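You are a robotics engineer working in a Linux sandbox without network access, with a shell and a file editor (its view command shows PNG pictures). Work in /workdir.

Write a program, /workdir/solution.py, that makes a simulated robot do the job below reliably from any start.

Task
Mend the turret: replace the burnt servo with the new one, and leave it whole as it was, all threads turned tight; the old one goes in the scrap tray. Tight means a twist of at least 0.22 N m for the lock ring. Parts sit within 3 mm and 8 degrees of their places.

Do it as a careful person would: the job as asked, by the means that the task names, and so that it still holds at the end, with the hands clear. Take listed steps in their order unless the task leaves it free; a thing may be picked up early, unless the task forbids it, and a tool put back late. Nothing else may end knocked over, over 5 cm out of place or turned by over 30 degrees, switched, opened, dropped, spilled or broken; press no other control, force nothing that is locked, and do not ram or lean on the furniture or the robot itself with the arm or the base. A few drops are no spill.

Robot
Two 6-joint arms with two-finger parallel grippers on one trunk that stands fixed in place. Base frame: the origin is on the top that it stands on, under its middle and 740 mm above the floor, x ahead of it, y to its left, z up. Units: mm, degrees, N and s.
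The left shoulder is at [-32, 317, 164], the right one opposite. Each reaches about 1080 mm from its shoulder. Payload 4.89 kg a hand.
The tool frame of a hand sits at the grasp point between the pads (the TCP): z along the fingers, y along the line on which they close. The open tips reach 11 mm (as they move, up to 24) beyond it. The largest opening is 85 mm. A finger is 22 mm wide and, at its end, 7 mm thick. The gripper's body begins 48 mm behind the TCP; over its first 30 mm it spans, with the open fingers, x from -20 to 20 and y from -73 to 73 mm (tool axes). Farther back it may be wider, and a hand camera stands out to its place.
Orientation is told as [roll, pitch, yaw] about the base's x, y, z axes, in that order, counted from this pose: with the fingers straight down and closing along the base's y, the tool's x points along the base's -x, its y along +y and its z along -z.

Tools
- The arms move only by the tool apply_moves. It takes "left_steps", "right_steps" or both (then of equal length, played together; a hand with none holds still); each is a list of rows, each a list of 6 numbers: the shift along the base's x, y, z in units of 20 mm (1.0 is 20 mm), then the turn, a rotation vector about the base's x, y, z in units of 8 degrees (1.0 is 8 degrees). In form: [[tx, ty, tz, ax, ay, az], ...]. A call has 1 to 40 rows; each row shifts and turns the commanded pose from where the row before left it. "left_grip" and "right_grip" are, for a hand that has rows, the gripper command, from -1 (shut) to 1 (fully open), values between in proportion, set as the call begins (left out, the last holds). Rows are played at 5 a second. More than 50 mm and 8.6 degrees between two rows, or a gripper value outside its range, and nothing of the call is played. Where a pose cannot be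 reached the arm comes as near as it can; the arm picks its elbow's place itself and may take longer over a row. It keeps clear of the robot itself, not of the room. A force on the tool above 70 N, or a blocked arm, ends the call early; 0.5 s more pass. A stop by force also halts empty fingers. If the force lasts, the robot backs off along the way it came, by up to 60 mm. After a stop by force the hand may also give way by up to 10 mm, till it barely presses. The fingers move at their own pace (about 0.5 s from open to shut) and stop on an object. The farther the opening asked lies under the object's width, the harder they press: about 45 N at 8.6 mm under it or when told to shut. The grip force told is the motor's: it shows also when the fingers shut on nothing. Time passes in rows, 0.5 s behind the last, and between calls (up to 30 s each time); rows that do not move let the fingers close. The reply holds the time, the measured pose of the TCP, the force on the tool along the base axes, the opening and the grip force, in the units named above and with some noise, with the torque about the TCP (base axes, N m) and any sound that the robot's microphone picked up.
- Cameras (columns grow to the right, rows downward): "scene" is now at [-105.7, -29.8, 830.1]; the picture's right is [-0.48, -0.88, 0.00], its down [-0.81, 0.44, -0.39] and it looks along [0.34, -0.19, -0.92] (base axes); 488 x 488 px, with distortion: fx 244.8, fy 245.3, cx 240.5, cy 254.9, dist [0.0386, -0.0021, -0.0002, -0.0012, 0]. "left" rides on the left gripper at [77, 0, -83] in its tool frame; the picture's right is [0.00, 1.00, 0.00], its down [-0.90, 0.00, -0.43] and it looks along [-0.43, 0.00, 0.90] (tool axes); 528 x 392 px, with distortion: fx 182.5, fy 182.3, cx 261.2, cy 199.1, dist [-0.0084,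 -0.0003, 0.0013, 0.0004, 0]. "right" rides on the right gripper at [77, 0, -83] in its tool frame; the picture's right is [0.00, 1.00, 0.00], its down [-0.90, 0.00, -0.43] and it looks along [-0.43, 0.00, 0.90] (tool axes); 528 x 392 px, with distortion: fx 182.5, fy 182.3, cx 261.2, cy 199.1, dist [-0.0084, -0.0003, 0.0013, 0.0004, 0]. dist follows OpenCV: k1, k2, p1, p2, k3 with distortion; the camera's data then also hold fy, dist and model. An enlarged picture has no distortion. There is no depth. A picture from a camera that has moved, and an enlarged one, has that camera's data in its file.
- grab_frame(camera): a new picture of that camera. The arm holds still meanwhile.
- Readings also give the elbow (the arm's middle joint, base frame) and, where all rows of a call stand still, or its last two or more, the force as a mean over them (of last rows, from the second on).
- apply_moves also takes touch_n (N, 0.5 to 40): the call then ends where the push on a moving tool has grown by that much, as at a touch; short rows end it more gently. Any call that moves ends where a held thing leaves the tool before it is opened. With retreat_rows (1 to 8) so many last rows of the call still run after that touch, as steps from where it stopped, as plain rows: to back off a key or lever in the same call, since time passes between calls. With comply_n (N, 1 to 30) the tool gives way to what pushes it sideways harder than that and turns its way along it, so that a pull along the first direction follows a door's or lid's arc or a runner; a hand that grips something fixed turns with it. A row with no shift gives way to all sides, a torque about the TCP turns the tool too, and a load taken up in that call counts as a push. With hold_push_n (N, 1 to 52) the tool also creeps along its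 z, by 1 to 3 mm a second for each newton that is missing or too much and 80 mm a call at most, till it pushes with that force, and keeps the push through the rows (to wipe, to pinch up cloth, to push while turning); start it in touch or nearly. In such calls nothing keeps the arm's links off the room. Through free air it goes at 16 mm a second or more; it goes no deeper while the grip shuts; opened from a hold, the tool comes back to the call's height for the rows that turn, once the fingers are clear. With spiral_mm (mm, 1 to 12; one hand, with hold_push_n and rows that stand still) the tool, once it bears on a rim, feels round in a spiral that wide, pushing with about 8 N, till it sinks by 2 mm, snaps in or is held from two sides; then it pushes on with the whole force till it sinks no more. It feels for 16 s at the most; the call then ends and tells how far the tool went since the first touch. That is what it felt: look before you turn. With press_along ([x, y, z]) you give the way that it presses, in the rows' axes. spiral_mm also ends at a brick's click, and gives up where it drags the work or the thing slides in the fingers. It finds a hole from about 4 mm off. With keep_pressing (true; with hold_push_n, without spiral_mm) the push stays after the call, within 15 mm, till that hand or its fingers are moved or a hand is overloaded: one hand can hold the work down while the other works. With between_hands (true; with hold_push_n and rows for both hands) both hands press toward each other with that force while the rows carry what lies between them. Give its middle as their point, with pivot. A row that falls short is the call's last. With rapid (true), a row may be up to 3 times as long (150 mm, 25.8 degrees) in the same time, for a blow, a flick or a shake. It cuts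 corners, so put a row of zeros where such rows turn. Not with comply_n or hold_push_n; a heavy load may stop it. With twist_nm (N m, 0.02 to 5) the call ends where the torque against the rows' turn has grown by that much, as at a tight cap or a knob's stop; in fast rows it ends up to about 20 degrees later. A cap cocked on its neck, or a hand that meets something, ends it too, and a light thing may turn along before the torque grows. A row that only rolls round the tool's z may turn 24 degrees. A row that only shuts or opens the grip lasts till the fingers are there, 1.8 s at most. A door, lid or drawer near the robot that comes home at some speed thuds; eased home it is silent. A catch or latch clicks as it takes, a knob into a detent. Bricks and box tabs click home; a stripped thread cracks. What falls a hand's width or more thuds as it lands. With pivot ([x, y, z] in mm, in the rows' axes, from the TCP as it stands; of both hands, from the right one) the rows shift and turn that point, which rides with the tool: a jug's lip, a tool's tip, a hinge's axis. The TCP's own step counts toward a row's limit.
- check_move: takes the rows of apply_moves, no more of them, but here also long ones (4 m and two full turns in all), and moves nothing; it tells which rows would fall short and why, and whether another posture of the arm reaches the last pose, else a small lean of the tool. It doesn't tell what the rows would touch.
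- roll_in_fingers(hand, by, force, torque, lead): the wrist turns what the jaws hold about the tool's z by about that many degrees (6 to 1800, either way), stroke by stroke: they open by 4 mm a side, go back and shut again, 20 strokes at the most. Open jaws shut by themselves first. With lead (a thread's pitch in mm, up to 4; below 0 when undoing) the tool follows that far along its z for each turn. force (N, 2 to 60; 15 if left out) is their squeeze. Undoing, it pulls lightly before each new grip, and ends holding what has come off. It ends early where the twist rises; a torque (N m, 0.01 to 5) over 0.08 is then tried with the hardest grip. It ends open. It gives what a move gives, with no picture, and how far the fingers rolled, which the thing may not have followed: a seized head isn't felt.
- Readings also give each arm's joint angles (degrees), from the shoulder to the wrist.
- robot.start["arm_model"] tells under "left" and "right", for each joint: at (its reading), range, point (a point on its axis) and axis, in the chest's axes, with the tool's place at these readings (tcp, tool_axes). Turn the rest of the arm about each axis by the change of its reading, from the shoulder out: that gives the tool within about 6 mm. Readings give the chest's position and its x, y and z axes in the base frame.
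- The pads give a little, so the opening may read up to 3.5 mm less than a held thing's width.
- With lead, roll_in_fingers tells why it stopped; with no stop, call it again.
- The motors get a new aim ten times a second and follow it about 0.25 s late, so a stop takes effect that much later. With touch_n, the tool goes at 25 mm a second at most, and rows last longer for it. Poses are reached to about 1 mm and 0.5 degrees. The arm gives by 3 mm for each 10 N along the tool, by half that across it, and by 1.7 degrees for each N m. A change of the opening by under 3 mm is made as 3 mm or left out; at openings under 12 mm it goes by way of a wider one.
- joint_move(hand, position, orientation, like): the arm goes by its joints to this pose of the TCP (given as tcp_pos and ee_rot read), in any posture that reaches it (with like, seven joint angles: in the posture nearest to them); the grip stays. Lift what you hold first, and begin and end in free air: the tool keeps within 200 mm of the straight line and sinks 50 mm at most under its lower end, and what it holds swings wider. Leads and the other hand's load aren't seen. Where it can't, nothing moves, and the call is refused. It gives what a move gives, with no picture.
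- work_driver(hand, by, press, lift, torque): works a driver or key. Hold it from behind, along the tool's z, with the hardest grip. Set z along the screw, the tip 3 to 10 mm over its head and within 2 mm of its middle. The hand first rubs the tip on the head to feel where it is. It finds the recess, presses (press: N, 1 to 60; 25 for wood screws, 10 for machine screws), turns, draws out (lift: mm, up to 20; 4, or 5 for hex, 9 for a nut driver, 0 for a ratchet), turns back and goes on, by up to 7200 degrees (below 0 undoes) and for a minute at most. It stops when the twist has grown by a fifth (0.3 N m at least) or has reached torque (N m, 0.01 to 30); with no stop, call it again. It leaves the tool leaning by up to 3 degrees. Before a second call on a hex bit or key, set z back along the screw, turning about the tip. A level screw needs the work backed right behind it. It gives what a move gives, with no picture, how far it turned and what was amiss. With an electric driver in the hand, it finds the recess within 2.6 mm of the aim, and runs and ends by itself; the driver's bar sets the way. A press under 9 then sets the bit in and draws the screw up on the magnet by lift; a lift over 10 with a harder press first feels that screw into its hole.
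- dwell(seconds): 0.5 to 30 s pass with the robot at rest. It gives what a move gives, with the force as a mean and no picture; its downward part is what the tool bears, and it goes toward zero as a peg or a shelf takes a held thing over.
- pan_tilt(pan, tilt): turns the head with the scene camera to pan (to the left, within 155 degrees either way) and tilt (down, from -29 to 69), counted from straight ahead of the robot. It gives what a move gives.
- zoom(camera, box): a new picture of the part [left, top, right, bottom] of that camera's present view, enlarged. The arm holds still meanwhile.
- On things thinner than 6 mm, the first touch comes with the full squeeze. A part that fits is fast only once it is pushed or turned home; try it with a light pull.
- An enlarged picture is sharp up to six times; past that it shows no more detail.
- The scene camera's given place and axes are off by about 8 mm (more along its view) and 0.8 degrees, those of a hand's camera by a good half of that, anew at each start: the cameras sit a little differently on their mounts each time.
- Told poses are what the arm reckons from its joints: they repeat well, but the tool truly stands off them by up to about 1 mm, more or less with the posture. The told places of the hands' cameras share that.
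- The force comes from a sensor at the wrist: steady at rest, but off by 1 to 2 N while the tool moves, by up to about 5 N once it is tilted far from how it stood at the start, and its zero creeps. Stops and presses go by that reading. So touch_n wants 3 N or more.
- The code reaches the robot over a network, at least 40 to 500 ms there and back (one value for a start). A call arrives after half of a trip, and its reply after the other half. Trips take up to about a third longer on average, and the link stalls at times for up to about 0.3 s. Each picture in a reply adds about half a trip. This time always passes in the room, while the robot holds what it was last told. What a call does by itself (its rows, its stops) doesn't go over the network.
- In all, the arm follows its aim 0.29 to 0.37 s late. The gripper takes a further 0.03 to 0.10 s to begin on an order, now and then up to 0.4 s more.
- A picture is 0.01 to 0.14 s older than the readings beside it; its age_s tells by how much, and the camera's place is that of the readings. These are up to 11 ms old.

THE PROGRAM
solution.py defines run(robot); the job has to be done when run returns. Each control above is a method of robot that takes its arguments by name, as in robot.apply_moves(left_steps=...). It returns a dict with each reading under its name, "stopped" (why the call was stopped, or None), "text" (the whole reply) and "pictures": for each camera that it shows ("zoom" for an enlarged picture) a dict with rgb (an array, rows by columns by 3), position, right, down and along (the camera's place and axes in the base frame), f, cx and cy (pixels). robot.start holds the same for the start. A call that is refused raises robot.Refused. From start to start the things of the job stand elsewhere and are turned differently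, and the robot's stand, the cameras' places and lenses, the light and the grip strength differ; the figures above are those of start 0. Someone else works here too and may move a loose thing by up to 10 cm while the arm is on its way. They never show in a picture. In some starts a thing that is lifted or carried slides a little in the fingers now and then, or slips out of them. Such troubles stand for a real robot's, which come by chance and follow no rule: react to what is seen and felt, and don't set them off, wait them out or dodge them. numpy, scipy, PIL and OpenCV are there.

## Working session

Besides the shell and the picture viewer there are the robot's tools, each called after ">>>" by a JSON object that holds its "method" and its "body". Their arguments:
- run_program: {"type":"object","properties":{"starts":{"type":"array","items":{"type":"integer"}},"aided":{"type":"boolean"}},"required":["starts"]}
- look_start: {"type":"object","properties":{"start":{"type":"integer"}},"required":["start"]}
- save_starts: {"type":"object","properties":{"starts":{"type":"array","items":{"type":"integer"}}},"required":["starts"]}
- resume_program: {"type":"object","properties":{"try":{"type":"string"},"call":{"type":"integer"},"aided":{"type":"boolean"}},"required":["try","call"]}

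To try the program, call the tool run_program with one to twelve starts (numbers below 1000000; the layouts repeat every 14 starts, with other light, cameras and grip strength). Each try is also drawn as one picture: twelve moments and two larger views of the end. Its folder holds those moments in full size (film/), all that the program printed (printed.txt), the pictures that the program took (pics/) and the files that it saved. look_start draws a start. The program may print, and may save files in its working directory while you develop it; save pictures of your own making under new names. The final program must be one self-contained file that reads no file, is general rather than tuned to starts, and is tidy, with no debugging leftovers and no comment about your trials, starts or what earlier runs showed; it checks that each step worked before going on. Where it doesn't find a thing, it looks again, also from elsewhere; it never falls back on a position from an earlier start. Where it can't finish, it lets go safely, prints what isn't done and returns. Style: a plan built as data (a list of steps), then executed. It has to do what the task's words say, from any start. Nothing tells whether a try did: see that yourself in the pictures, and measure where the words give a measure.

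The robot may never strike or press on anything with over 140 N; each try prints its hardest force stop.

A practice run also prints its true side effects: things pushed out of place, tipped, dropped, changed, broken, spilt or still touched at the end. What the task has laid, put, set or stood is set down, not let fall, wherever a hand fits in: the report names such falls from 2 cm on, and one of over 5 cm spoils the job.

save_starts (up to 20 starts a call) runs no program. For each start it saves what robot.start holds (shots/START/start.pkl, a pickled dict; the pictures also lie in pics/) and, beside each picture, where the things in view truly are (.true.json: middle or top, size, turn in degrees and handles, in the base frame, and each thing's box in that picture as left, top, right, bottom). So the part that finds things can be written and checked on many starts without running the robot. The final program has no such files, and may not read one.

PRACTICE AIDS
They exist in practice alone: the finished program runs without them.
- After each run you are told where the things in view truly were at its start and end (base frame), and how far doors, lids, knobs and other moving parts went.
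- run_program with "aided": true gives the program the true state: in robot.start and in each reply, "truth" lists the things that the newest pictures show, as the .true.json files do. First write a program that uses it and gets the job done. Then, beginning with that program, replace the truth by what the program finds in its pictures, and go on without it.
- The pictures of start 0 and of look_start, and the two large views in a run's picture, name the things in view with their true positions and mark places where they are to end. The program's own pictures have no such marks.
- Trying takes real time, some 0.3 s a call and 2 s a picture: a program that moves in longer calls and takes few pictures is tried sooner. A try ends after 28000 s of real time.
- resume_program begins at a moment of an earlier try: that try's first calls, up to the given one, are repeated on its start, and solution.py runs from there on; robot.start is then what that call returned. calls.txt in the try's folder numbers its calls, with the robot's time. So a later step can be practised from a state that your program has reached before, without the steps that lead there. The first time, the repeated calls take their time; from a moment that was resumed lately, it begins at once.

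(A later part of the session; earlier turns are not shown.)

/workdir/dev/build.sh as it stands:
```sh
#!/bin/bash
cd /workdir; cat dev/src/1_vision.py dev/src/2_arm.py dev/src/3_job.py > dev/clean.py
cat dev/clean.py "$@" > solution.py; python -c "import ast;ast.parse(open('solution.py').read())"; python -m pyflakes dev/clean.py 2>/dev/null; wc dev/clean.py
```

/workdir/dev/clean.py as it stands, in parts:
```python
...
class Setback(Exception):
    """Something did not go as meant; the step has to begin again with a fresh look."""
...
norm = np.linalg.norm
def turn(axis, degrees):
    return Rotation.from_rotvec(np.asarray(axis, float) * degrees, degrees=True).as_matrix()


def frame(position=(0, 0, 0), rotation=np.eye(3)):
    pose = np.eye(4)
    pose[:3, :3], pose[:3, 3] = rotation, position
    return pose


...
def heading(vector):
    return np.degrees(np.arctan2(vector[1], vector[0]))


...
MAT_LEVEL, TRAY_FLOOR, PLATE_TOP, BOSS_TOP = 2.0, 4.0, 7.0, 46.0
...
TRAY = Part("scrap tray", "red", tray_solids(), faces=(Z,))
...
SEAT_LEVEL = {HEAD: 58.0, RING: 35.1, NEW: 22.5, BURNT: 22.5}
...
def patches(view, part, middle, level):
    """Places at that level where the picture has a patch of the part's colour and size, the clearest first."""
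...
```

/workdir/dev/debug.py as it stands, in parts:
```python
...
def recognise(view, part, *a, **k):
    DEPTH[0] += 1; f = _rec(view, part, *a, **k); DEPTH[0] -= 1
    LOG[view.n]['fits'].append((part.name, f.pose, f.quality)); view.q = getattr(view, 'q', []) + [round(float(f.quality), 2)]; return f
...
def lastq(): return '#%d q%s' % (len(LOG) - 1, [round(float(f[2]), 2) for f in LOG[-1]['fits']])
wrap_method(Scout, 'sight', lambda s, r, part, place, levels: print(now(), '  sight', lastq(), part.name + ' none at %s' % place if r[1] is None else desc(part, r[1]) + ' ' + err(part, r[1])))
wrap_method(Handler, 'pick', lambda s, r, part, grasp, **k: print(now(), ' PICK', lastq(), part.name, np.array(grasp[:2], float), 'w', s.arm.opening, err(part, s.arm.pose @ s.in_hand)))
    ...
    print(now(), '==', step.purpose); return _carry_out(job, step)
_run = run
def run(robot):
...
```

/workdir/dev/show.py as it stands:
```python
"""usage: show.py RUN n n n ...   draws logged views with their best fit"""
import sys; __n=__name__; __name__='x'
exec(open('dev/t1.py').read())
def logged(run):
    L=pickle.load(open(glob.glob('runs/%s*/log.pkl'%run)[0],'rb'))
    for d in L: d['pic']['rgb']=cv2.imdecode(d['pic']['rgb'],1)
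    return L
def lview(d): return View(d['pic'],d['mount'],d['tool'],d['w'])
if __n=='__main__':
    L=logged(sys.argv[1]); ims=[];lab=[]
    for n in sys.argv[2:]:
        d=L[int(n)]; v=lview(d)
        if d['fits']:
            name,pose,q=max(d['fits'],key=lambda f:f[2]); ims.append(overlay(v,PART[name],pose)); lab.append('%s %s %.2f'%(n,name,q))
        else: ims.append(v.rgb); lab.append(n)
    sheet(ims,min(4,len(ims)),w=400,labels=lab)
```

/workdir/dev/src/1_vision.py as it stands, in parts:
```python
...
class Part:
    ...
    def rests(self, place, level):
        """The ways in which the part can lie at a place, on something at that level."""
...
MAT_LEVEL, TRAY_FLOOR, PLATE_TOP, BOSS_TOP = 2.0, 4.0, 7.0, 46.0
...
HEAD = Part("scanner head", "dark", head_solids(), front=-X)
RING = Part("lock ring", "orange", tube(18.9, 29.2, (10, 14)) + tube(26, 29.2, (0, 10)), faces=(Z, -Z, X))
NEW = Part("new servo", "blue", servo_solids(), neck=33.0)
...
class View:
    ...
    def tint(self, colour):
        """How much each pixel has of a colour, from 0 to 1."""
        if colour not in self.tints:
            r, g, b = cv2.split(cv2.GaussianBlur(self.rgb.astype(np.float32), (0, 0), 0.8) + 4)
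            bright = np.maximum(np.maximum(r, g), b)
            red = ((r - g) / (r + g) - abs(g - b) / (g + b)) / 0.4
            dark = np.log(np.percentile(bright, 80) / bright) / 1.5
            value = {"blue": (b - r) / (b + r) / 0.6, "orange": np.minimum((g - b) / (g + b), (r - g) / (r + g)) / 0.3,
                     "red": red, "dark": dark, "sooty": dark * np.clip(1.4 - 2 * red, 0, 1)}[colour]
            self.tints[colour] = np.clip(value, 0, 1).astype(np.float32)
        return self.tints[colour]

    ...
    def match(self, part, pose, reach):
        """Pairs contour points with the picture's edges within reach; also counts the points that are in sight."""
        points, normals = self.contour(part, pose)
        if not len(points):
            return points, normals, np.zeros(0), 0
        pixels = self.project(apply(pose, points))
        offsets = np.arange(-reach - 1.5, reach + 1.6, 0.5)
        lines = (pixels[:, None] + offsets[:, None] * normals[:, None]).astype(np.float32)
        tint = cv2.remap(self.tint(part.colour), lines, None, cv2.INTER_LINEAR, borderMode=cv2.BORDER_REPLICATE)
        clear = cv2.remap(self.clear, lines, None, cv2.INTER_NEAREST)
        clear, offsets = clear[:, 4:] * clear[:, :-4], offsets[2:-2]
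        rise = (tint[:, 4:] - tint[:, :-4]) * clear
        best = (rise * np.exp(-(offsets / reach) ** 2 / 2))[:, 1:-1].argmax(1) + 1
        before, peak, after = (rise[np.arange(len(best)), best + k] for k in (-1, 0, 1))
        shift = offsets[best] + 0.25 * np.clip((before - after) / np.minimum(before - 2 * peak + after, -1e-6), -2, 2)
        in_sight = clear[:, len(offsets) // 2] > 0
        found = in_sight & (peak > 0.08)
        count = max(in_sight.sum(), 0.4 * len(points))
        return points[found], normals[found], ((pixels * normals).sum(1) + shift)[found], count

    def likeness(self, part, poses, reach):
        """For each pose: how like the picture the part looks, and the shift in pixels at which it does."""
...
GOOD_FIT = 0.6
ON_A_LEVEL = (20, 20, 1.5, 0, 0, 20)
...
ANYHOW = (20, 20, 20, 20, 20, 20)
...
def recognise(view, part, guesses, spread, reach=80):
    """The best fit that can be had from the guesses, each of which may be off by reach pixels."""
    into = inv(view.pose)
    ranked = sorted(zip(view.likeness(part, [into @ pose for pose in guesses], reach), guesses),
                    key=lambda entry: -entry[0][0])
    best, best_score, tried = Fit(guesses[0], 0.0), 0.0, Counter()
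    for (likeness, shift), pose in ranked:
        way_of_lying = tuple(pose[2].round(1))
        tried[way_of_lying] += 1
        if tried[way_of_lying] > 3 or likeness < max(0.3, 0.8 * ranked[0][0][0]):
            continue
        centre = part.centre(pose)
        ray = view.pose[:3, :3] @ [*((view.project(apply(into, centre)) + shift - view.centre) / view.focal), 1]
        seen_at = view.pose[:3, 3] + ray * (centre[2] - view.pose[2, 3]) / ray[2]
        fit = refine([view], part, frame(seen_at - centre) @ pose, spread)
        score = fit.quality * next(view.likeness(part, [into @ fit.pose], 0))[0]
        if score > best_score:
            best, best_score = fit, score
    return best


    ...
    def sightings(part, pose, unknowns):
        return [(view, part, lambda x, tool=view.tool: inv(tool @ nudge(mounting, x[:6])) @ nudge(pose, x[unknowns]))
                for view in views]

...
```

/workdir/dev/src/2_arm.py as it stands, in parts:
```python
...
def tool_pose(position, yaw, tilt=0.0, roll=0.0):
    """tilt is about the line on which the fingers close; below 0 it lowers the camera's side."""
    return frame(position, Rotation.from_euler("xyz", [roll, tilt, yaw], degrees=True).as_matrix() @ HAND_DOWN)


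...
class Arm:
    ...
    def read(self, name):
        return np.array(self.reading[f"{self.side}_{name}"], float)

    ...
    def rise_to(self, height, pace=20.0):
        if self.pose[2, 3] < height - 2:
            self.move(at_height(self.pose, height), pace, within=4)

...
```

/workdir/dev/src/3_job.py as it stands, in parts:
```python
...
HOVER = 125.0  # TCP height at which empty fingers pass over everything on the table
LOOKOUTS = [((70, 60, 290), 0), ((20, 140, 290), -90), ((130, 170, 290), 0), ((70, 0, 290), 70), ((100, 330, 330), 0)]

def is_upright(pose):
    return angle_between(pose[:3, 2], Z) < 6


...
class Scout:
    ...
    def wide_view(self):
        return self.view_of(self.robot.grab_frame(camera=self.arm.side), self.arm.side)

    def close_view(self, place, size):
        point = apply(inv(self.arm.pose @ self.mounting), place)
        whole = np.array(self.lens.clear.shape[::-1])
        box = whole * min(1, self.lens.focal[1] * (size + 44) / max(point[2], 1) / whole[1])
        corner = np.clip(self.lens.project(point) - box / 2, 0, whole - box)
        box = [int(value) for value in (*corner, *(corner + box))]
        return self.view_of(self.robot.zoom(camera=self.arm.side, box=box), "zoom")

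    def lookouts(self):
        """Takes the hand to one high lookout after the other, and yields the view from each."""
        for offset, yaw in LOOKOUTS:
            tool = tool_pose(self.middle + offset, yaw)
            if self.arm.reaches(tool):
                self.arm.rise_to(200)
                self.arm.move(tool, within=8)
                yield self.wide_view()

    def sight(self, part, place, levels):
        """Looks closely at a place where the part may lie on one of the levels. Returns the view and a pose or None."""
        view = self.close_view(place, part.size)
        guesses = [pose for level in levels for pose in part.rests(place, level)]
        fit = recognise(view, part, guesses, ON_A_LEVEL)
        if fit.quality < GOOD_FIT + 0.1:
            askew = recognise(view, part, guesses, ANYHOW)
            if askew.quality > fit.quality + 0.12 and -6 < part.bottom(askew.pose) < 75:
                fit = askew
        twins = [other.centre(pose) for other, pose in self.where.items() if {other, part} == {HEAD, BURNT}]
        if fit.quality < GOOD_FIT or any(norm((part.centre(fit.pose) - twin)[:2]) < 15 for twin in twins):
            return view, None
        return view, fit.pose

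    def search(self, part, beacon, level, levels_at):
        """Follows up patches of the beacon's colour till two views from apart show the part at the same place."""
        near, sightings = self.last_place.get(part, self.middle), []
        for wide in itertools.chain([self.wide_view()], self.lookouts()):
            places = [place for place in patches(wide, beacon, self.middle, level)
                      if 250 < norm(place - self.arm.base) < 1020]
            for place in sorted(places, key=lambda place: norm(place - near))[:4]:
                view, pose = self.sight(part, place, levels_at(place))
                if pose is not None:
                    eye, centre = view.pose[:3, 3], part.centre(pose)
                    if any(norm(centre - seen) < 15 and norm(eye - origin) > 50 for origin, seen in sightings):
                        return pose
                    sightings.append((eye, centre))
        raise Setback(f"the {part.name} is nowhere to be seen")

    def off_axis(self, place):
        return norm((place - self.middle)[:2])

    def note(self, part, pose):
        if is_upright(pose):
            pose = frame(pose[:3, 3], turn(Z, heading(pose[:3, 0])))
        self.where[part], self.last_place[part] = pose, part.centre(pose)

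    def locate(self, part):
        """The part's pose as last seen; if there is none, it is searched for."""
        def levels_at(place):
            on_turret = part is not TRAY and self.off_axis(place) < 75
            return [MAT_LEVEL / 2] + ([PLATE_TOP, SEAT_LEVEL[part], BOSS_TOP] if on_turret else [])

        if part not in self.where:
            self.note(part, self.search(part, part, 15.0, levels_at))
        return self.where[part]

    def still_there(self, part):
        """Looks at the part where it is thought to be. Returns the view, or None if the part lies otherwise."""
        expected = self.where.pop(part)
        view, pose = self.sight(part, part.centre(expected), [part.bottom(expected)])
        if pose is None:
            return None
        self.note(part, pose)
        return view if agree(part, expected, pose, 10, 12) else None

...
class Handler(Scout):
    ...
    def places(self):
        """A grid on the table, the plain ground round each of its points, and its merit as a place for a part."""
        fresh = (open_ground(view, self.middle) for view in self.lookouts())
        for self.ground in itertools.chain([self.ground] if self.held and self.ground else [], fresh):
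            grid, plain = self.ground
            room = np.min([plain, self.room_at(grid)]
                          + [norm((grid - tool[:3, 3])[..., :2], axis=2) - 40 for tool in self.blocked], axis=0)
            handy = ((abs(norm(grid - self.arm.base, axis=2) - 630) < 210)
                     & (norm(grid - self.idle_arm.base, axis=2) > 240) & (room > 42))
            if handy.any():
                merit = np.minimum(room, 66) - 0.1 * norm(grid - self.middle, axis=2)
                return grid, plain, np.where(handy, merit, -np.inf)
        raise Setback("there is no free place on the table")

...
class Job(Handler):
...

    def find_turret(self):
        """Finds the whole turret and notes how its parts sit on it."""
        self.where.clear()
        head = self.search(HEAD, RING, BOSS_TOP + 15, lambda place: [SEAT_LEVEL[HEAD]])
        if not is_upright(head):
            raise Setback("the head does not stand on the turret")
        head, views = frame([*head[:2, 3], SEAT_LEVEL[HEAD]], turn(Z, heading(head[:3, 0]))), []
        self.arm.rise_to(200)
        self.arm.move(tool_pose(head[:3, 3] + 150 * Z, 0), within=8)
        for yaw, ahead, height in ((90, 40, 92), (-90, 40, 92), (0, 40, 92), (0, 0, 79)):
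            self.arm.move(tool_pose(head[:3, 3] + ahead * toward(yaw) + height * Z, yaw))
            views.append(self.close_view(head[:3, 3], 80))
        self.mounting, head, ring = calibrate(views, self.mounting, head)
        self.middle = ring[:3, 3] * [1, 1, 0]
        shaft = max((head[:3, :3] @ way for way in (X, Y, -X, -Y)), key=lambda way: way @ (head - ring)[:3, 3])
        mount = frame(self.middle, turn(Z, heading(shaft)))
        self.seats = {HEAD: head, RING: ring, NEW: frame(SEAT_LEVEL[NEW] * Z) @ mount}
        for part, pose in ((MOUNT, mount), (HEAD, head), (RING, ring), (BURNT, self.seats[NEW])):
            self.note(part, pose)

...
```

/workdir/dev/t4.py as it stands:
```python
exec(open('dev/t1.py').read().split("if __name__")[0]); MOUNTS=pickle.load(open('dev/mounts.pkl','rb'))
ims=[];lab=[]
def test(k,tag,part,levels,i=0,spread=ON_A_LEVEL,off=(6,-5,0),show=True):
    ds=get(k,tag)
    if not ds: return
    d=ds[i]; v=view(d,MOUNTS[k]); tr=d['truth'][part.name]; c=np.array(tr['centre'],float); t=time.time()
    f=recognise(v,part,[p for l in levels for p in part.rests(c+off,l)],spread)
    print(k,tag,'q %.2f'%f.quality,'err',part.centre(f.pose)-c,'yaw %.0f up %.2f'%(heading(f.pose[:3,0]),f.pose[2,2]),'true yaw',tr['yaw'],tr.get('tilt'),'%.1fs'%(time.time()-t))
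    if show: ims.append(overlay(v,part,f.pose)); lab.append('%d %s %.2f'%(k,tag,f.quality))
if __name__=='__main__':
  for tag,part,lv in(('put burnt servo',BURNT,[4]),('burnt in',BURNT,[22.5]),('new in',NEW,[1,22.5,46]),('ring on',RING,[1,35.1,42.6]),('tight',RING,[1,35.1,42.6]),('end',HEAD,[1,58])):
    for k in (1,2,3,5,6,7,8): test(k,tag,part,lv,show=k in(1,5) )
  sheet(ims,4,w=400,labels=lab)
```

View /tmp/m.png

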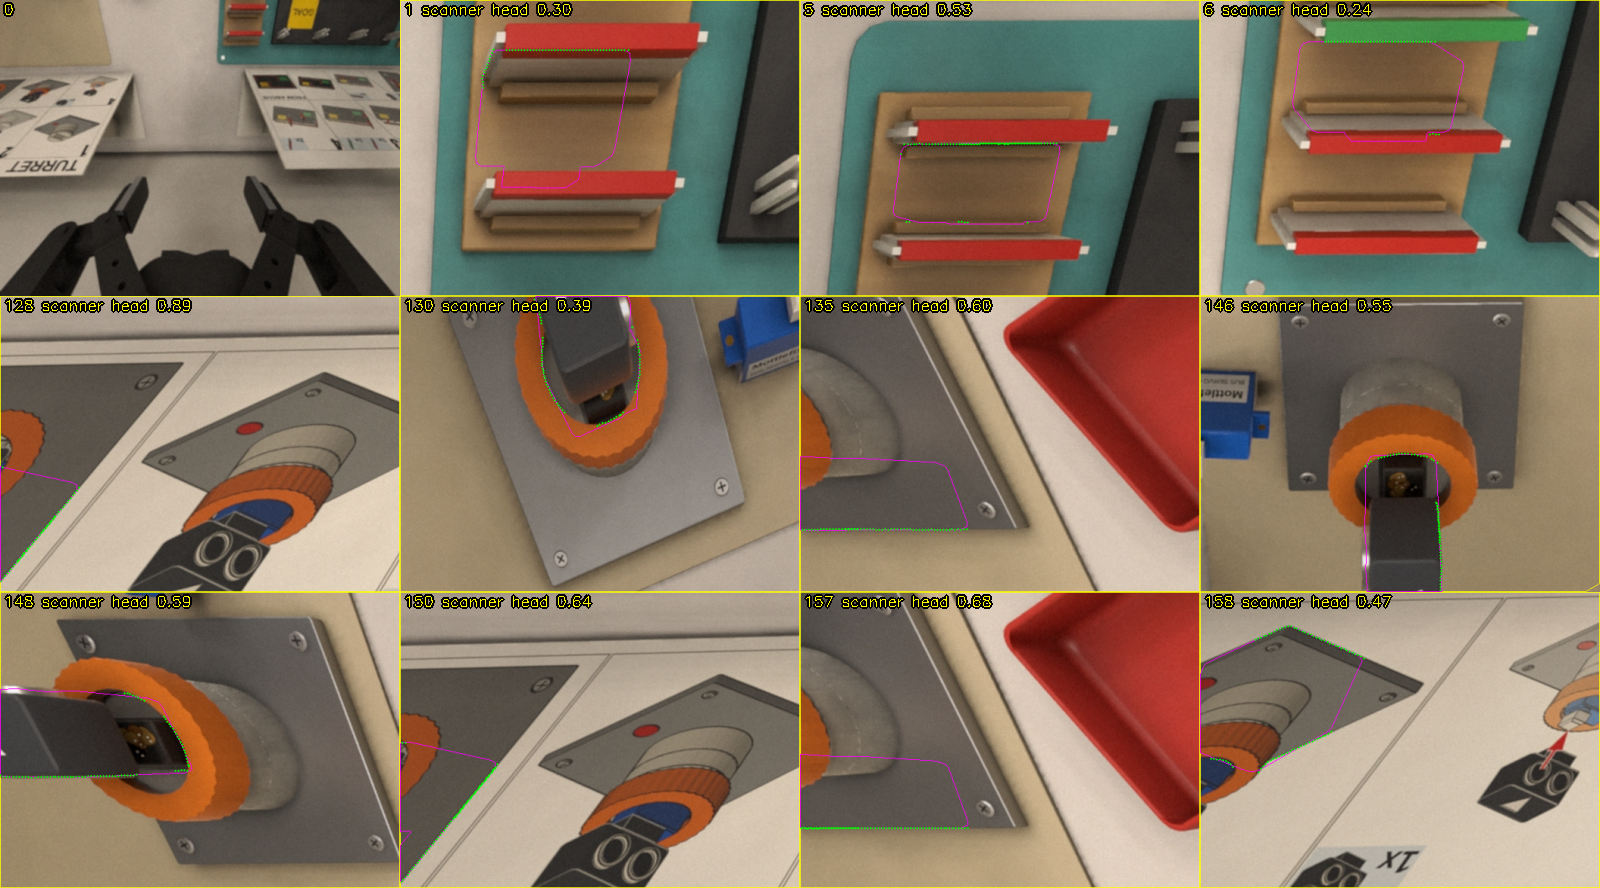

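```bash
cd /workdir; python - <<'E'
p='/workdir/dev/src/1_vision.py'; s=open(p).read()
s=s.replace('''            dark = np.log(np.percentile(bright, 80) / bright) / 1.5
            value = {"blue": (b - r) / (b + r) / 0.6, "orange": np.minimum((g - b) / (g + b), (r - g) / (r + g)) / 0.3,
                     "red": red, "dark": dark, "sooty": dark * np.clip(1.4 - 2 * red, 0, 1)}[colour]
''','''            value = {"red": red,
                     "blue": (b - r) / (b + r) / 0.6,
                     "orange": np.minimum((g - b) / (g + b), (r - g) / (r + g)) / 0.3,
                     "dark": np.log(np.percentile(bright, 80) / bright) / 1.5 * np.clip(1.4 - 2 * red, 0, 1)}[colour]
''').replace('"sooty"','"dark"')
s=s.replace('''        count = max(in_sight.sum(), 0.4 * len(points))
''','''        outside = ((pixels < 0) | (pixels > self.clear.shape[::-1])).any(1)
        count = max((in_sight | outside).sum(), 0.5 * len(points))
''')
s=s.replace("also counts the points that are in sight.","also counts the points that no finger hides.")
s=s.replace('''        score = fit.quality * next(view.likeness(part, [into @ fit.pose], 0))[0]
        if score > best_score:
            best, best_score = fit, score
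''','''        likeness = next(view.likeness(part, [into @ fit.pose], 0))[0]
        if likeness > 0.5 and fit.quality * likeness > best_score:
            best, best_score = fit, fit.quality * likeness
''')
open(p,'w').write(s)
p='/workdir/dev/src/3_job.py'; s=open(p).read()
s=s.replace('''    def sight(self, part, place, levels):
        """Looks closely at a place where the part may lie on one of the levels. Returns the view and a pose or None."""
        view = self.close_view(place, part.size)
        guesses = [pose for level in levels for pose in part.rests(place, level)]
        fit = recognise(view, part, guesses, ON_A_LEVEL)
        if fit.quality < GOOD_FIT + 0.1:
            askew = recognise(view, part, guesses, ANYHOW)
''','''    def sight(self, part, place, levels, doubt=0):
        """Looks closely at a place where the part may lie on one of the levels. Returns the view and a pose or None."""
        view, reach = self.close_view(place, part.size + 2 * doubt), 80 + doubt
        guesses = [pose for level in levels for pose in part.rests(place, level)]
        fit = recognise(view, part, guesses, ON_A_LEVEL, reach)
        if fit.quality < GOOD_FIT + 0.1:
            askew = recognise(view, part, guesses, ANYHOW, reach)
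''')
s=s.replace('''    def search(self, part, beacon, level, levels_at):''','''    def search(self, part, beacon, level, above, levels_at):''')
s=s.replace('''[:4]:
                view, pose = self.sight(part, place, levels_at(place))''','''[:6]:
                view, pose = self.sight(part, place + above * Z, levels_at(place), 25)''')
s=s.replace('''                    sightings.append((eye, centre))
''','''                    sightings.append((eye, centre))
                    break
''')
s=s.replace("self.search(part, part, 15.0, levels_at)","self.search(part, part, 15.0, 0.0, levels_at)")
s=s.replace("self.search(HEAD, RING, BOSS_TOP + 15, lambda","self.search(HEAD, RING, BOSS_TOP, 25.0, lambda")
open(p,'w').write(s)
E
sed -i 's/lambda s, r, part, place, levels: print/lambda s, r, part, place, levels, *a: print/' dev/debug.py
sed -i 's/^_run = run/ATTEMPTS = 3\n_run = run/' dev/debug.py
cat > /tmp/t.py <<'E'
__name__='x'
exec(open('dev/t4.py').read())
for tag,part,lv in(('survey',HEAD,[58]),('end',HEAD,[58]),('put scanner head',HEAD,[1]),('new in',NEW,[22.5]),('ring on',RING,[35])):
    for k in (1,2,3,5,6,7,8): test(k,tag,part,lv)
E
python /tmp/t.py; python dev/t1.py; dev/build.sh dev/debug.py
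```

```text
1 survey q 0.91 err [ 3.04 -0.7   0.04] yaw -2 up 1.00 true yaw -90.0 0 0.6s
2 survey q 0.91 err [1.29 0.13 0.04] yaw -1 up 1.00 true yaw -90.0 0 0.6s
3 survey q 0.88 err [ 1.77 -0.3   0.04] yaw -1 up 1.00 true yaw -90.0 0 0.5s
5 survey q 0.87 err [ 2.04 -0.7   0.06] yaw -2 up 1.00 true yaw -90.0 0 0.5s
6 survey q 0.87 err [1.97 1.83 0.04] yaw 2 up 1.00 true yaw -90.0 0 0.6s
7 survey q 0.87 err [1.97 0.3  0.02] yaw -1 up 1.00 true yaw -90.0 0 0.7s
8 survey q 0.90 err [1.28 0.62 0.03] yaw 1 up 1.00 true yaw -90.0 0 0.5s
1 end q 0.87 err [ 2.3  -0.2   0.19] yaw -0 up 1.00 true yaw -90.0 0 0.6s
2 end q 0.85 err [1.95 0.54 0.16] yaw -0 up 1.00 true yaw -90.0 0 0.7s
3 end q 0.88 err [ 2.47  0.27 -0.31] yaw 0 up 1.00 true yaw -90.0 0 0.7s
5 end q 0.89 err [1.48 0.25 0.21] yaw -0 up 1.00 true yaw -90.0 0 0.6s
6 end q 0.85 err [ 2.63  0.79 -0.89] yaw 0 up 1.00 true yaw -90.0 0 0.7s
7 end q 0.84 err [ 2.45 -0.16 -0.21] yaw 0 up 1.00 true yaw -90.0 0 0.5s
8 end q 0.83 err [ 2.84 -0.24 -0.36] yaw -1 up 1.00 true yaw -90.0 0 0.4s
1 put scanner head q 0.89 err [1.67 0.27 0.5 ] yaw 0 up 1.00 true yaw -90.0 0 0.3s
2 put scanner head q 0.89 err [1.49 0.29 0.02] yaw -0 up 1.00 true yaw -90.0 0 0.4s
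3 put scanner head q 0.92 err [ 1.74 -0.18 -0.18] yaw 0 up 1.00 true yaw -90.0 0 0.3s
5 put scanner head q 0.90 err [ 1.17 -0.17  0.15] yaw -0 up 1.00 true yaw -90.0 0 0.3s
6 put scanner head q 0.87 err [ 1.82  0.35 -0.76] yaw -0 up 1.00 true yaw -90.0 0 0.4s
7 put scanner head q 0.85 err [ 2.1   0.29 -0.23] yaw 0 up 1.00 true yaw -90.0 0 0.4s
8 put scanner head q 0.89 err [ 1.92 -0.13  0.01] yaw -0 up 1.00 true yaw -90.0 0 0.3s
1 new in q 0.84 err [ 0.07 -0.37  0.69] yaw -90 up 1.00 true yaw -90.0 0 0.3s
2 new in q 0.81 err [-0.07 -0.49  0.17] yaw -91 up 1.00 true yaw -91.0 0 0.3s
3 new in q 0.78 err [-0.22  0.38 -0.11] yaw -90 up 1.00 true yaw -90.0 0 0.3s
5 new in q 0.62 err [-0.85 -2.39  0.5 ] yaw -91 up 1.00 true yaw -90.0 0 0.4s
6 new in q 0.89 err [ 0.07 -0.04 -0.04] yaw -90 up 1.00 true yaw -90.0 0 0.4s
7 new in q 0.74 err [ 0.19 -0.74  0.39] yaw -91 up 1.00 true yaw -90.0 0 0.4s
8 new in q 0.88 err [ 0.8   0.78 -0.  ] yaw -90 up 1.00 true yaw -90.0 0 0.3s
1 ring on q 0.90 err [-0.4  -0.26  0.75] yaw -0 up 1.00 true yaw -90.0 0 0.2s
2 ring on q 0.86 err [-0.52 -0.16  0.7 ] yaw 1 up 1.00 true yaw -90.0 0 0.3s
3 ring on q 0.90 err [-0.01  0.03  0.52] yaw -0 up 1.00 true yaw -90.0 0 0.3s
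5 ring on q 0.91 err [-0.82 -0.06  0.38] yaw 1 up 1.00 true yaw -90.0 0 0.2s
6 ring on q 0.86 err [ 0.09  0.11 -0.39] yaw -0 up 1.00 true yaw -90.0 0 0.3s
7 ring on q 0.85 err [-0.35 -0.17  0.4 ] yaw -0 up 1.00 true yaw -90.0 0 0.3s
8 ring on q 0.86 err [0.14 0.51 0.55] yaw -0 up 1.00 true yaw -90.0 0 0.3s
1 mount [ 75.14   3.86 -85.49] [ 0.12  0.34 -0.59] head [ 285.36 -313.21] 0.15 ring [ 285.25 -305.36] 1.3s
2 mount [ 78.45  -1.11 -79.32] [-0.1   0.74 -0.2 ] head [ 235.01 -312.92] -0.07 ring [ 234.64 -305.  ] 1.3s
3 mount [ 81.7    2.05 -80.55] [0.37 0.01 0.15] head [ 235.36 -313.05] 0.02 ring [ 235.08 -305.17] 1.3s
4 mount [ 76.83   4.34 -92.24] [ 0.61 -0.21 -0.23] head [ 235.21 -313.18] 0.09 ring [ 235.01 -305.33] 1.3s
5 mount [ 78.76  -1.54 -86.15] [0.15 0.15 0.24] head [ 234.84 -313.01] -0.03 ring [ 234.67 -305.1 ] 2.3s
6 mount [ 75.39   2.67 -88.04] [-0.12  0.63 -0.05] head [ 235.21 -312.65] -0.07 ring [ 235.23 -304.61] 2.3s
7 mount [ 74.54   0.03 -84.38] [-0.03  0.1   0.25] head [ 235.35 -313.05] -0.02 ring [ 235.05 -305.19] 2.0s
8 mount [ 79.38   2.3  -86.6 ] [-0.18  0.24  0.64] head [ 235.41 -312.42] -0.33 ring [ 235.34 -304.55] 2.2s
9 mount [ 75.75   0.82 -77.12] [ 0.21 -0.16 -0.02] head [ 235.27 -313.05] -0.18 ring [ 235.11 -305.08] 2.3s
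 1231  6957 59145 dev/clean.py
```

>>> {"method": "run_program", "body": {"starts": [8,1], "aided": true}}

```text
start 8: the program ran to its end; ended at 123 s after 81 calls; force stops 0; side effects: none; picture: runs/020_start8/film.png
truly, at the start (base frame, mm): new servo middle [158.0, -300.0, 24.0], turned 176.0 degrees; scanner head middle [233.0, -313.0, 75.0], turned -90.0 degrees; lock ring middle [235.0, -305.0, 42.0], turned -90.0 degrees; scrap tray top [220.0, -126.0, 4.0], turned -65.0 degrees; leaflet middle [548.0, -389.0, 133.0], turned -89.0 degrees; red-topped wall middle [372.0, 104.0, 23.0], turned -90.0 degrees; red-topped wall middle [326.0, 104.0, 23.0], turned -90.0 degrees; leaflet middle [537.0, 330.0, 133.0], turned -90.0 degrees; green-topped wall middle [280.0, 104.0, 23.0], turned -90.0 degrees
truly, at the end (base frame, mm): new servo middle [158.0, -300.0, 24.0], turned 176.0 degrees; scanner head middle [233.0, -313.0, 75.0], turned -90.0 degrees; lock ring middle [235.0, -305.0, 42.0], turned -90.0 degrees; scrap tray top [220.0, -126.0, 4.0], turned -65.0 degrees; red-topped wall middle [326.0, 104.0, 23.0], turned -90.0 degrees; green-topped wall middle [280.0, 104.0, 23.0], turned -90.0 degrees; red-topped wall middle [372.0, 104.0, 23.0], turned -90.0 degrees; red-topped wall middle [234.0, 104.0, 23.0], turned -90.0 degrees; red-topped wall middle [188.0, 104.0, 23.0], turned -90.0 degrees; leaflet middle [537.0, 330.0, 133.0], turned -90.0 degrees
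up [-0.7 -0.2 -0.7] err [ 11.8 449.2  -6. ] tyaw -90.0 ttilt 0
   44   sight #15 q[0.02, 0.03] scanner head none at [ 249.8 -277.3   71. ]
   44   sight #16 q[0.12, 0.19] scanner head none at [ 509.8 -421.3   71. ]
find the turret: the scanner head is nowhere to be seen
   44   sight #18 q[0.0, 0.0] scanner head none at [ 249.8 -277.3   71. ]
   44   sight #19 q[0.13, 0.13] scanner head none at [ 505.8 -421.3   71. ]
   56   sight #21 q[0.61, 0.65] scanner head [ 239.2 -313.5   74.5] yaw 1 up [0. 0. 1.] err [ 4.5 -0.5 -0.5] tyaw -90.0 ttilt 0
   62   sight #23 q[0.56, 0.54] scanner head none at [ 233.8 -289.3   71. ]
   68   sight #25 q[0.52, 0.5] scanner head none at [ 241.8 -289.3   71. ]
   68   sight #26 q[0.34, 0.52] scanner head none at [ 505.8 -417.3   71. ]
   68   sight #27 q[0.08, 0.15] scanner head none at [ 477.8 -509.3   71. ]
   76   sight #29 q[0.23, 0.37] scanner head none at [ 241.8 -285.3   71. ]
   76   sight #30 q[0.32, 0.69] scanner head [244.5 128.   74.9] yaw -89 up [-0.7 -0.2 -0.7] err [ 11.5 442.2   1.1] tyaw -90.0 ttilt 0
   84   sight #32 q[0.0, 0.0] scanner head none at [ 249.8 -277.3   71. ]
   84   sight #33 q[0.13, 0.18] scanner head none at [ 509.8 -421.3   71. ]
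find the turret: the scanner head is nowhere to be seen
   84   sight #35 q[0.0, 0.0] scanner head none at [ 249.8 -277.3   71. ]
   84   sight #36 q[0.14, 0.18] scanner head none at [ 505.8 -421.3   71. ]
   95   sight #38 q[0.61, 0.65] scanner head [ 239.2 -313.8   74.5] yaw 1 up [0. 0. 1.] err [ 4.5 -0.9 -0.5] tyaw -90.0 ttilt 0
  100   sight #40 q[0.59, 0.55] scanner head none at [ 229.8 -289.3   71. ]
  106   sight #42 q[0.43, 0.48] scanner head none at [ 241.8 -289.3   71. ]
  106   sight #43 q[0.35, 0.5] scanner head none at [ 505.8 -417.3   71. ]
  113   sight #45 q[0.24, 0.35] scanner head none at [ 241.8 -285.3   71. ]
  113   sight #46 q[0.34, 0.68] scanner head [243.1 137.3  64.7] yaw -89 up [-0.7 -0.4 -0.6] err [ 10.1 451.5  -9.1] tyaw -90.0 ttilt 0
  121   sight #48 q[0.0, 0.0] scanner head none at [ 249.8 -273.3   71. ]
  121   sight #49 q[0.13, 0.21] scanner head none at [ 509.8 -421.3   71. ]
find the turret: the scanner head is nowhere to be seen
Not done: find the turret; find the new servo; find the scrap tray; take the head off; unscrew the lock ring; put the burnt servo in the scrap tray; put the new servo in; screw the lock ring on tight; put the head back on; see that the burnt servo still lies in the tray; draw the hand back.
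real 196   121

start 1: the program ran to its end; ended at 266 s after 131 calls; force stops 0; side effects: none; picture: runs/020_start1/film.png
truly, at the start (base frame, mm): new servo middle [432.0, -308.0, 24.0], turned -164.0 degrees; scanner head middle [283.0, -313.0, 75.0], turned -90.0 degrees; lock ring middle [285.0, -305.0, 42.0], turned -90.0 degrees; burnt servo middle [285.0, -305.0, 44.0], turned -90.0 degrees; scrap tray top [248.0, -101.0, 4.0], turned -97.0 degrees; red-topped wall middle [422.0, 104.0, 23.0], turned -90.0 degrees; red-topped wall middle [376.0, 104.0, 23.0], turned -90.0 degrees; green-topped wall middle [330.0, 104.0, 23.0], turned -90.0 degrees; leaflet middle [594.0, -343.0, 133.0], turned -84.0 degrees; red-topped wall middle [284.0, 104.0, 23.0], turned -90.0 degrees; red scrap tray middle [248.0, -101.0, 13.0], turned -97.0 degrees; red-topped wall middle [238.0, 104.0, 23.0], turned -90.0 degrees; leaflet middle [587.0, 330.0, 133.0], turned -90.0 degrees
truly, at the end (base frame, mm): new servo middle [432.0, -308.0, 24.0], turned -164.0 degrees; scanner head middle [283.0, -313.0, 75.0], turned -90.0 degrees; lock ring middle [285.0, -305.0, 42.0], turned -90.0 degrees; burnt servo middle [285.0, -305.0, 44.0], turned -90.0 degrees; scrap tray top [248.0, -101.0, 4.0], turned -97.0 degrees; red-topped wall middle [376.0, 104.0, 23.0], turned -90.0 degrees; red-topped wall middle [422.0, 104.0, 23.0], turned -90.0 degrees; green-topped wall middle [330.0, 104.0, 23.0], turned -90.0 degrees; red-topped wall middle [284.0, 104.0, 23.0], turned -90.0 degrees; red-topped wall middle [238.0, 104.0, 23.0], turned -90.0 degrees; red scrap tray middle [248.0, -101.0, 13.0], turned -97.0 degrees; leaflet middle [587.0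, 330.0, 133.0], turned -90.0 degrees
d off: the scanner head is nowhere to be seen
  163   sight #58 q[0.76] scanner head none at [ 281.3 -345.3   15. ]
  163   sight #59 q[0.3, 0.47] scanner head none at [ 317.3 -285.3   15. ]
  163   sight #60 q[0.58, 0.87] scanner head [ 285.7 -323.4   67.5] yaw 0 up [-0. -0.  1.] err [  1.  -10.4  -7.5] tyaw -90.0 ttilt 0
  190   sight #62 q[0.73] scanner head none at [ 289.3 -317.3   15. ]
  190   sight #63 q[0.72] scanner head none at [ 289.3 -345.3   15. ]
  190   sight #64 q[0.05, 0.08] scanner head none at [ 133.3 -409.3   15. ]
  190   sight #65 q[0.2, 0.19] scanner head none at [ 533.3 -473.3   15. ]
  190   sight #66 q[0.3, 0.49] scanner head none at [ 585.3 -217.3   15. ]
  190   sight #67 q[0.4, 0.81] scanner head [ 611.  -374.2   23.8] yaw 90 up [ 0.4  0.2 -0.9] err [328.  -62.7 -51.8] tyaw -90.0 ttilt 0
  208   sight #69 q[0.73] scanner head none at [ 281.3 -333.3   15. ]
  208   sight #70 q[0.43, 0.65] scanner head [ 282.2 -331.7   31.1] yaw -1 up [-0.2 -0.2 -1. ] err [ -2.5 -18.6 -43.6] tyaw -90.0 ttilt 0
  219   sight #72 q[0.74] scanner head none at [ 277.3 -325.3   15. ]
  219   sight #73 q[0.0, 0.38] scanner head none at [ 533.3 -469.3   15. ]
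  219   sight #74 q[0.32, 0.43] scanner head none at [ 569.3 -237.3   15. ]
  219   sight #75 q[0.37, 0.69] scanner head none at [ 605.3 -413.3   15. ]
  219   sight #76 q[0.0, 0.57] scanner head none at [337.3  94.7  15. ]
  237   sight #78 q[0.74] scanner head none at [ 281.3 -313.3   15. ]
  237   sight #79 q[0.0, 0.07] scanner head none at [ 425.3 -317.3   15. ]
  237   sight #80 q[0.22, 0.32] scanner head none at [ 117.3 -429.3   15. ]
  237   sight #81 q[0.0, 0.0] scanner head none at [  57.3 -417.3   15. ]
  237   sight #82 q[0.4, 0.59] scanner head none at [ 537.3 -453.3   15. ]
  237   sight #83 q[0.56, 0.83] scanner head [ 602.5 -346.2   26.9] yaw 5 up [ 0.9  0.2 -0.3] err [318.9 -33.3 -49.7] tyaw -90.0 ttilt 0
  257   sight #85 q[0.77] scanner head none at [ 281.3 -345.3   15. ]
  257   sight #86 q[0.46, 0.47] scanner head none at [ 317.3 -285.3   15. ]
  257   sight #87 q[0.65, 0.84] scanner head [ 285.4 -325.2   65.4] yaw -0 up [-0. -0.  1.] err [  0.7 -12.2  -9.6] tyaw -90.0 ttilt 0
take the head off: the scanner head is nowhere to be seen
Not done: take the head off; unscrew the lock ring; put the burnt servo in the scrap tray; put the new servo in; screw the lock ring on tight; put the head back on; see that the burnt servo still lies in the tray; draw the hand back.
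real 396   257
```

```bash
cd /workdir; head -24 runs/020_start1/printed.txt; python dev/show.py 020_start8 18 21 23 25 29 30 32 42; cp /tmp/m.png /tmp/a.png; python dev/show.py 020_start1 58 60 62 63 67 70 83 87; python -c "
import cv2,numpy as np
cv2.imwrite('/tmp/m.png',np.vstack([cv2.imread('/tmp/a.png'),cv2.imread('/tmp/m.png')]))"
```

```text
    0 == swing the idle arm out of the way
    0 == find the turret
    0   sight #1 q[0.32, 0.38] scanner head none at [ 292.  -289.5   71. ]
    0   sight #2 q[0.3, 0.52] scanner head none at [ 540.  -373.5   71. ]
    0   sight #3 q[0.17, 0.32] scanner head none at [ 532.  -477.5   71. ]
   20   sight #5 q[0.66, 0.64] scanner head [ 285.8 -315.4   74.7] yaw -1 up [0. 0. 1.] err [ 1.1 -2.4 -0.3] tyaw -90.0 ttilt 0
   27   sight #7 q[0.77] scanner head [ 280.3 -313.3   75.6] yaw -2 up [0. 0. 1.] err [-4.4 -0.3  0.6] tyaw -90.0 ttilt 0
   50 == find the new servo
   50   sight #13 q[0.79] new servo [ 433.7 -307.4   23.2] yaw -165 up [0. 0. 1.] err [ 1.7  0.6 -0.8] tyaw -164.0 ttilt 0
   59   sight #15 q[0.81] new servo [ 433.6 -307.8   22.7] yaw -165 up [0. 0. 1.] err [ 1.6  0.2 -1.3] tyaw -164.0 ttilt 0
   59 == find the scrap tray
   59   sight #17 q[0.94] scrap tray [ 248.2 -103.5   13.2] yaw 83 up [0. 0. 1.] err [ 0.2 -2.5  0.2] tyaw -97.0 ttilt 0
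   64   sight #19 q[0.93] scrap tray [ 247.9 -103.8   13.1] yaw 83 up [0. 0. 1.] err [-0.1 -2.8  0.1] tyaw -97.0 ttilt 0
   69   sight #21 q[0.99] scrap tray [ 248.5 -101.9   11.9] yaw 83 up [0. 0. 1.] err [ 0.5 -0.9 -1.1] tyaw -97.0 ttilt 0
   69 == take the head off
   75   spot [413.3 -81.3   0. ]
   79   sight #23 q[0.73] scanner head none at [ 285.5 -313.2   75. ]
take the head off: the scanner head lies otherwise than it did
   79   sight #25 q[0.74] scanner head none at [ 301.3 -297.3   15. ]
   79   sight #26 q[0.74] scanner head none at [ 301.3 -337.3   15. ]
   79   sight #27 q[0.0, 0.81] scanner head none at [ 533.3 -345.3   15. ]
   94   sight #29 q[0.7] scanner head none at [ 289.3 -317.3   15. ]
   94   sight #30 q[0.9] scanner head none at [ 289.3 -345.3   15. ]
   94   sight #31 q[0.05, 0.04] scanner head none at [ 137.3 -413.3   15. ]
```

View /tmp/m.png

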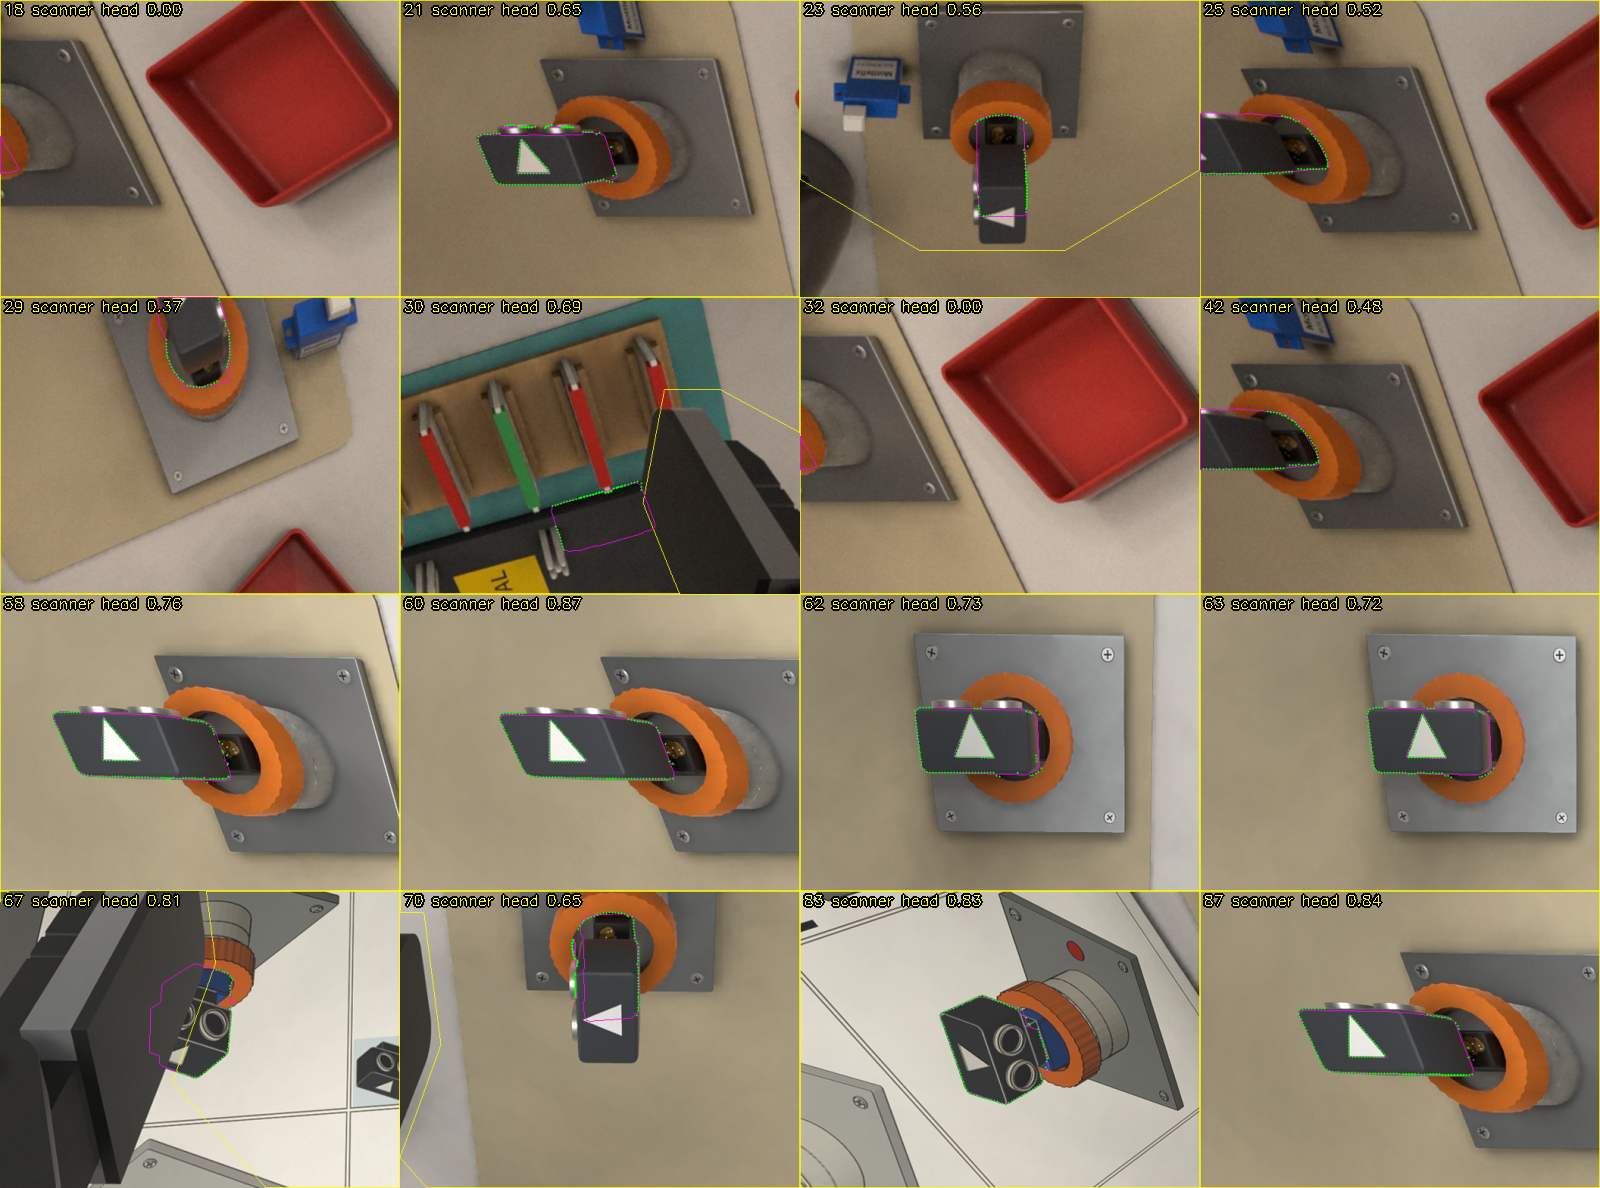

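```bash
cd /workdir; python - <<'E'
p='/workdir/dev/src/3_job.py'; s=open(p).read()
a=s.index("LOOKOUTS = "); b=s.index("\n",a)
s=s[:a]+"LOOKOUTS = [((70, 40, 310), 0), ((80, -40, 310), 0), ((20, 120, 310), -90), ((140, 150, 310), 0), ((60, 0, 310), 70)]"+s[b:]
s=s.replace('''    def lookouts(self):
        """Takes the hand to one high lookout after the other, and yields the view from each."""
        for offset, yaw in LOOKOUTS:
            tool = tool_pose(self.middle + offset, yaw)
''','''    def lookouts(self, around):
        """Takes the hand to one high lookout after the other, and yields the view from each."""
        for offset, yaw in LOOKOUTS:
            tool = tool_pose(around + offset, yaw)
''')
s=s.replace("any(norm((part.centre(fit.pose) - twin)[:2]) < 15 for twin in twins)","any(norm(part.centre(fit.pose) - twin) < 20 for twin in twins)")
a=s.index("    def search("); b=s.index("    def off_axis")
s=s[:a]+'''    def leads(self, view, part, level):
        """Places within reach where the view has a patch of the part's colour, the clearest first."""
        return [place for place in patches(view, part, self.middle, level) if 250 < norm(place - self.arm.base) < 1020]

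    def confirm(self, part, views, places_in, levels_at):
        """Follows up places in one view after the other, till two views from apart show the part at the same one."""
        sightings = []
        for wide in views:
            for place in places_in(wide):
                view, pose = self.sight(part, place, levels_at(place), 25)
                if pose is not None:
                    eye, centre = view.pose[:3, 3], part.centre(pose)
                    if any(norm(centre - seen) < 15 and norm(eye - origin) > 50 for origin, seen in sightings):
                        return pose
                    sightings.append((eye, centre))
                    break
        return None

'''+s[b:]
a=s.index("    def locate("); b=s.index("    def still_there")
s=s[:a]+'''    def locate(self, part):
        """The part's pose as last seen; if there is none, it is searched for from here and from the lookouts."""
        def places_in(view):
            near = self.last_place.get(part, self.middle)
            return sorted(self.leads(view, part, 15.0), key=lambda place: norm(place - near))[:5]

        def levels_at(place):
            on_turret = part is not TRAY and self.off_axis(place) < 75
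            return [MAT_LEVEL / 2] + ([PLATE_TOP, SEAT_LEVEL[part], BOSS_TOP] if on_turret else [])

        if part not in self.where:
            pose = self.confirm(part, itertools.chain([self.wide_view()], self.lookouts(self.middle)), places_in, levels_at)
            if pose is None:
                raise Setback(f"the {part.name} is nowhere to be seen")
            self.note(part, pose)
        return self.where[part]

'''+s[b:]
s=s.replace("for view in self.lookouts())","for view in self.lookouts(self.middle))")
s=s.replace('''    def find_turret(self):
        """Finds the whole turret and notes how its parts sit on it."""
        self.where.clear()
        head = self.search(HEAD, RING, BOSS_TOP, 25.0, lambda place: [SEAT_LEVEL[HEAD]])
        if not is_upright(head):
            raise Setback("the head does not stand on the turret")
        head, views = frame([*head[:2, 3], SEAT_LEVEL[HEAD]], turn(Z, heading(head[:3, 0]))), []
        self.arm.rise_to(200)
''','''    def spot_head(self):
        """Looks from above at whatever has the ring's colour, till the head is seen standing over it."""
        for view in self.lookouts(self.middle):
            for lead in self.leads(view, RING, BOSS_TOP)[:2]:
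                views = itertools.islice(self.lookouts(lead * [1, 1, 0]), 3)
                head = self.confirm(HEAD, views, lambda _: [lead + 25 * Z], lambda _: [SEAT_LEVEL[HEAD]])
                if head is not None and is_upright(head):
                    return frame([*head[:2, 3], SEAT_LEVEL[HEAD]], turn(Z, heading(head[:3, 0])))
        raise Setback("the turret is nowhere to be seen")

    def find_turret(self):
        """Measures the turret from all round, and notes how its parts sit on it."""
        head, views = self.spot_head(), []
''')
open(p,'w').write(s)
E
dev/build.sh dev/debug.py
```

```text
 1245  7043 59831 dev/clean.py
```

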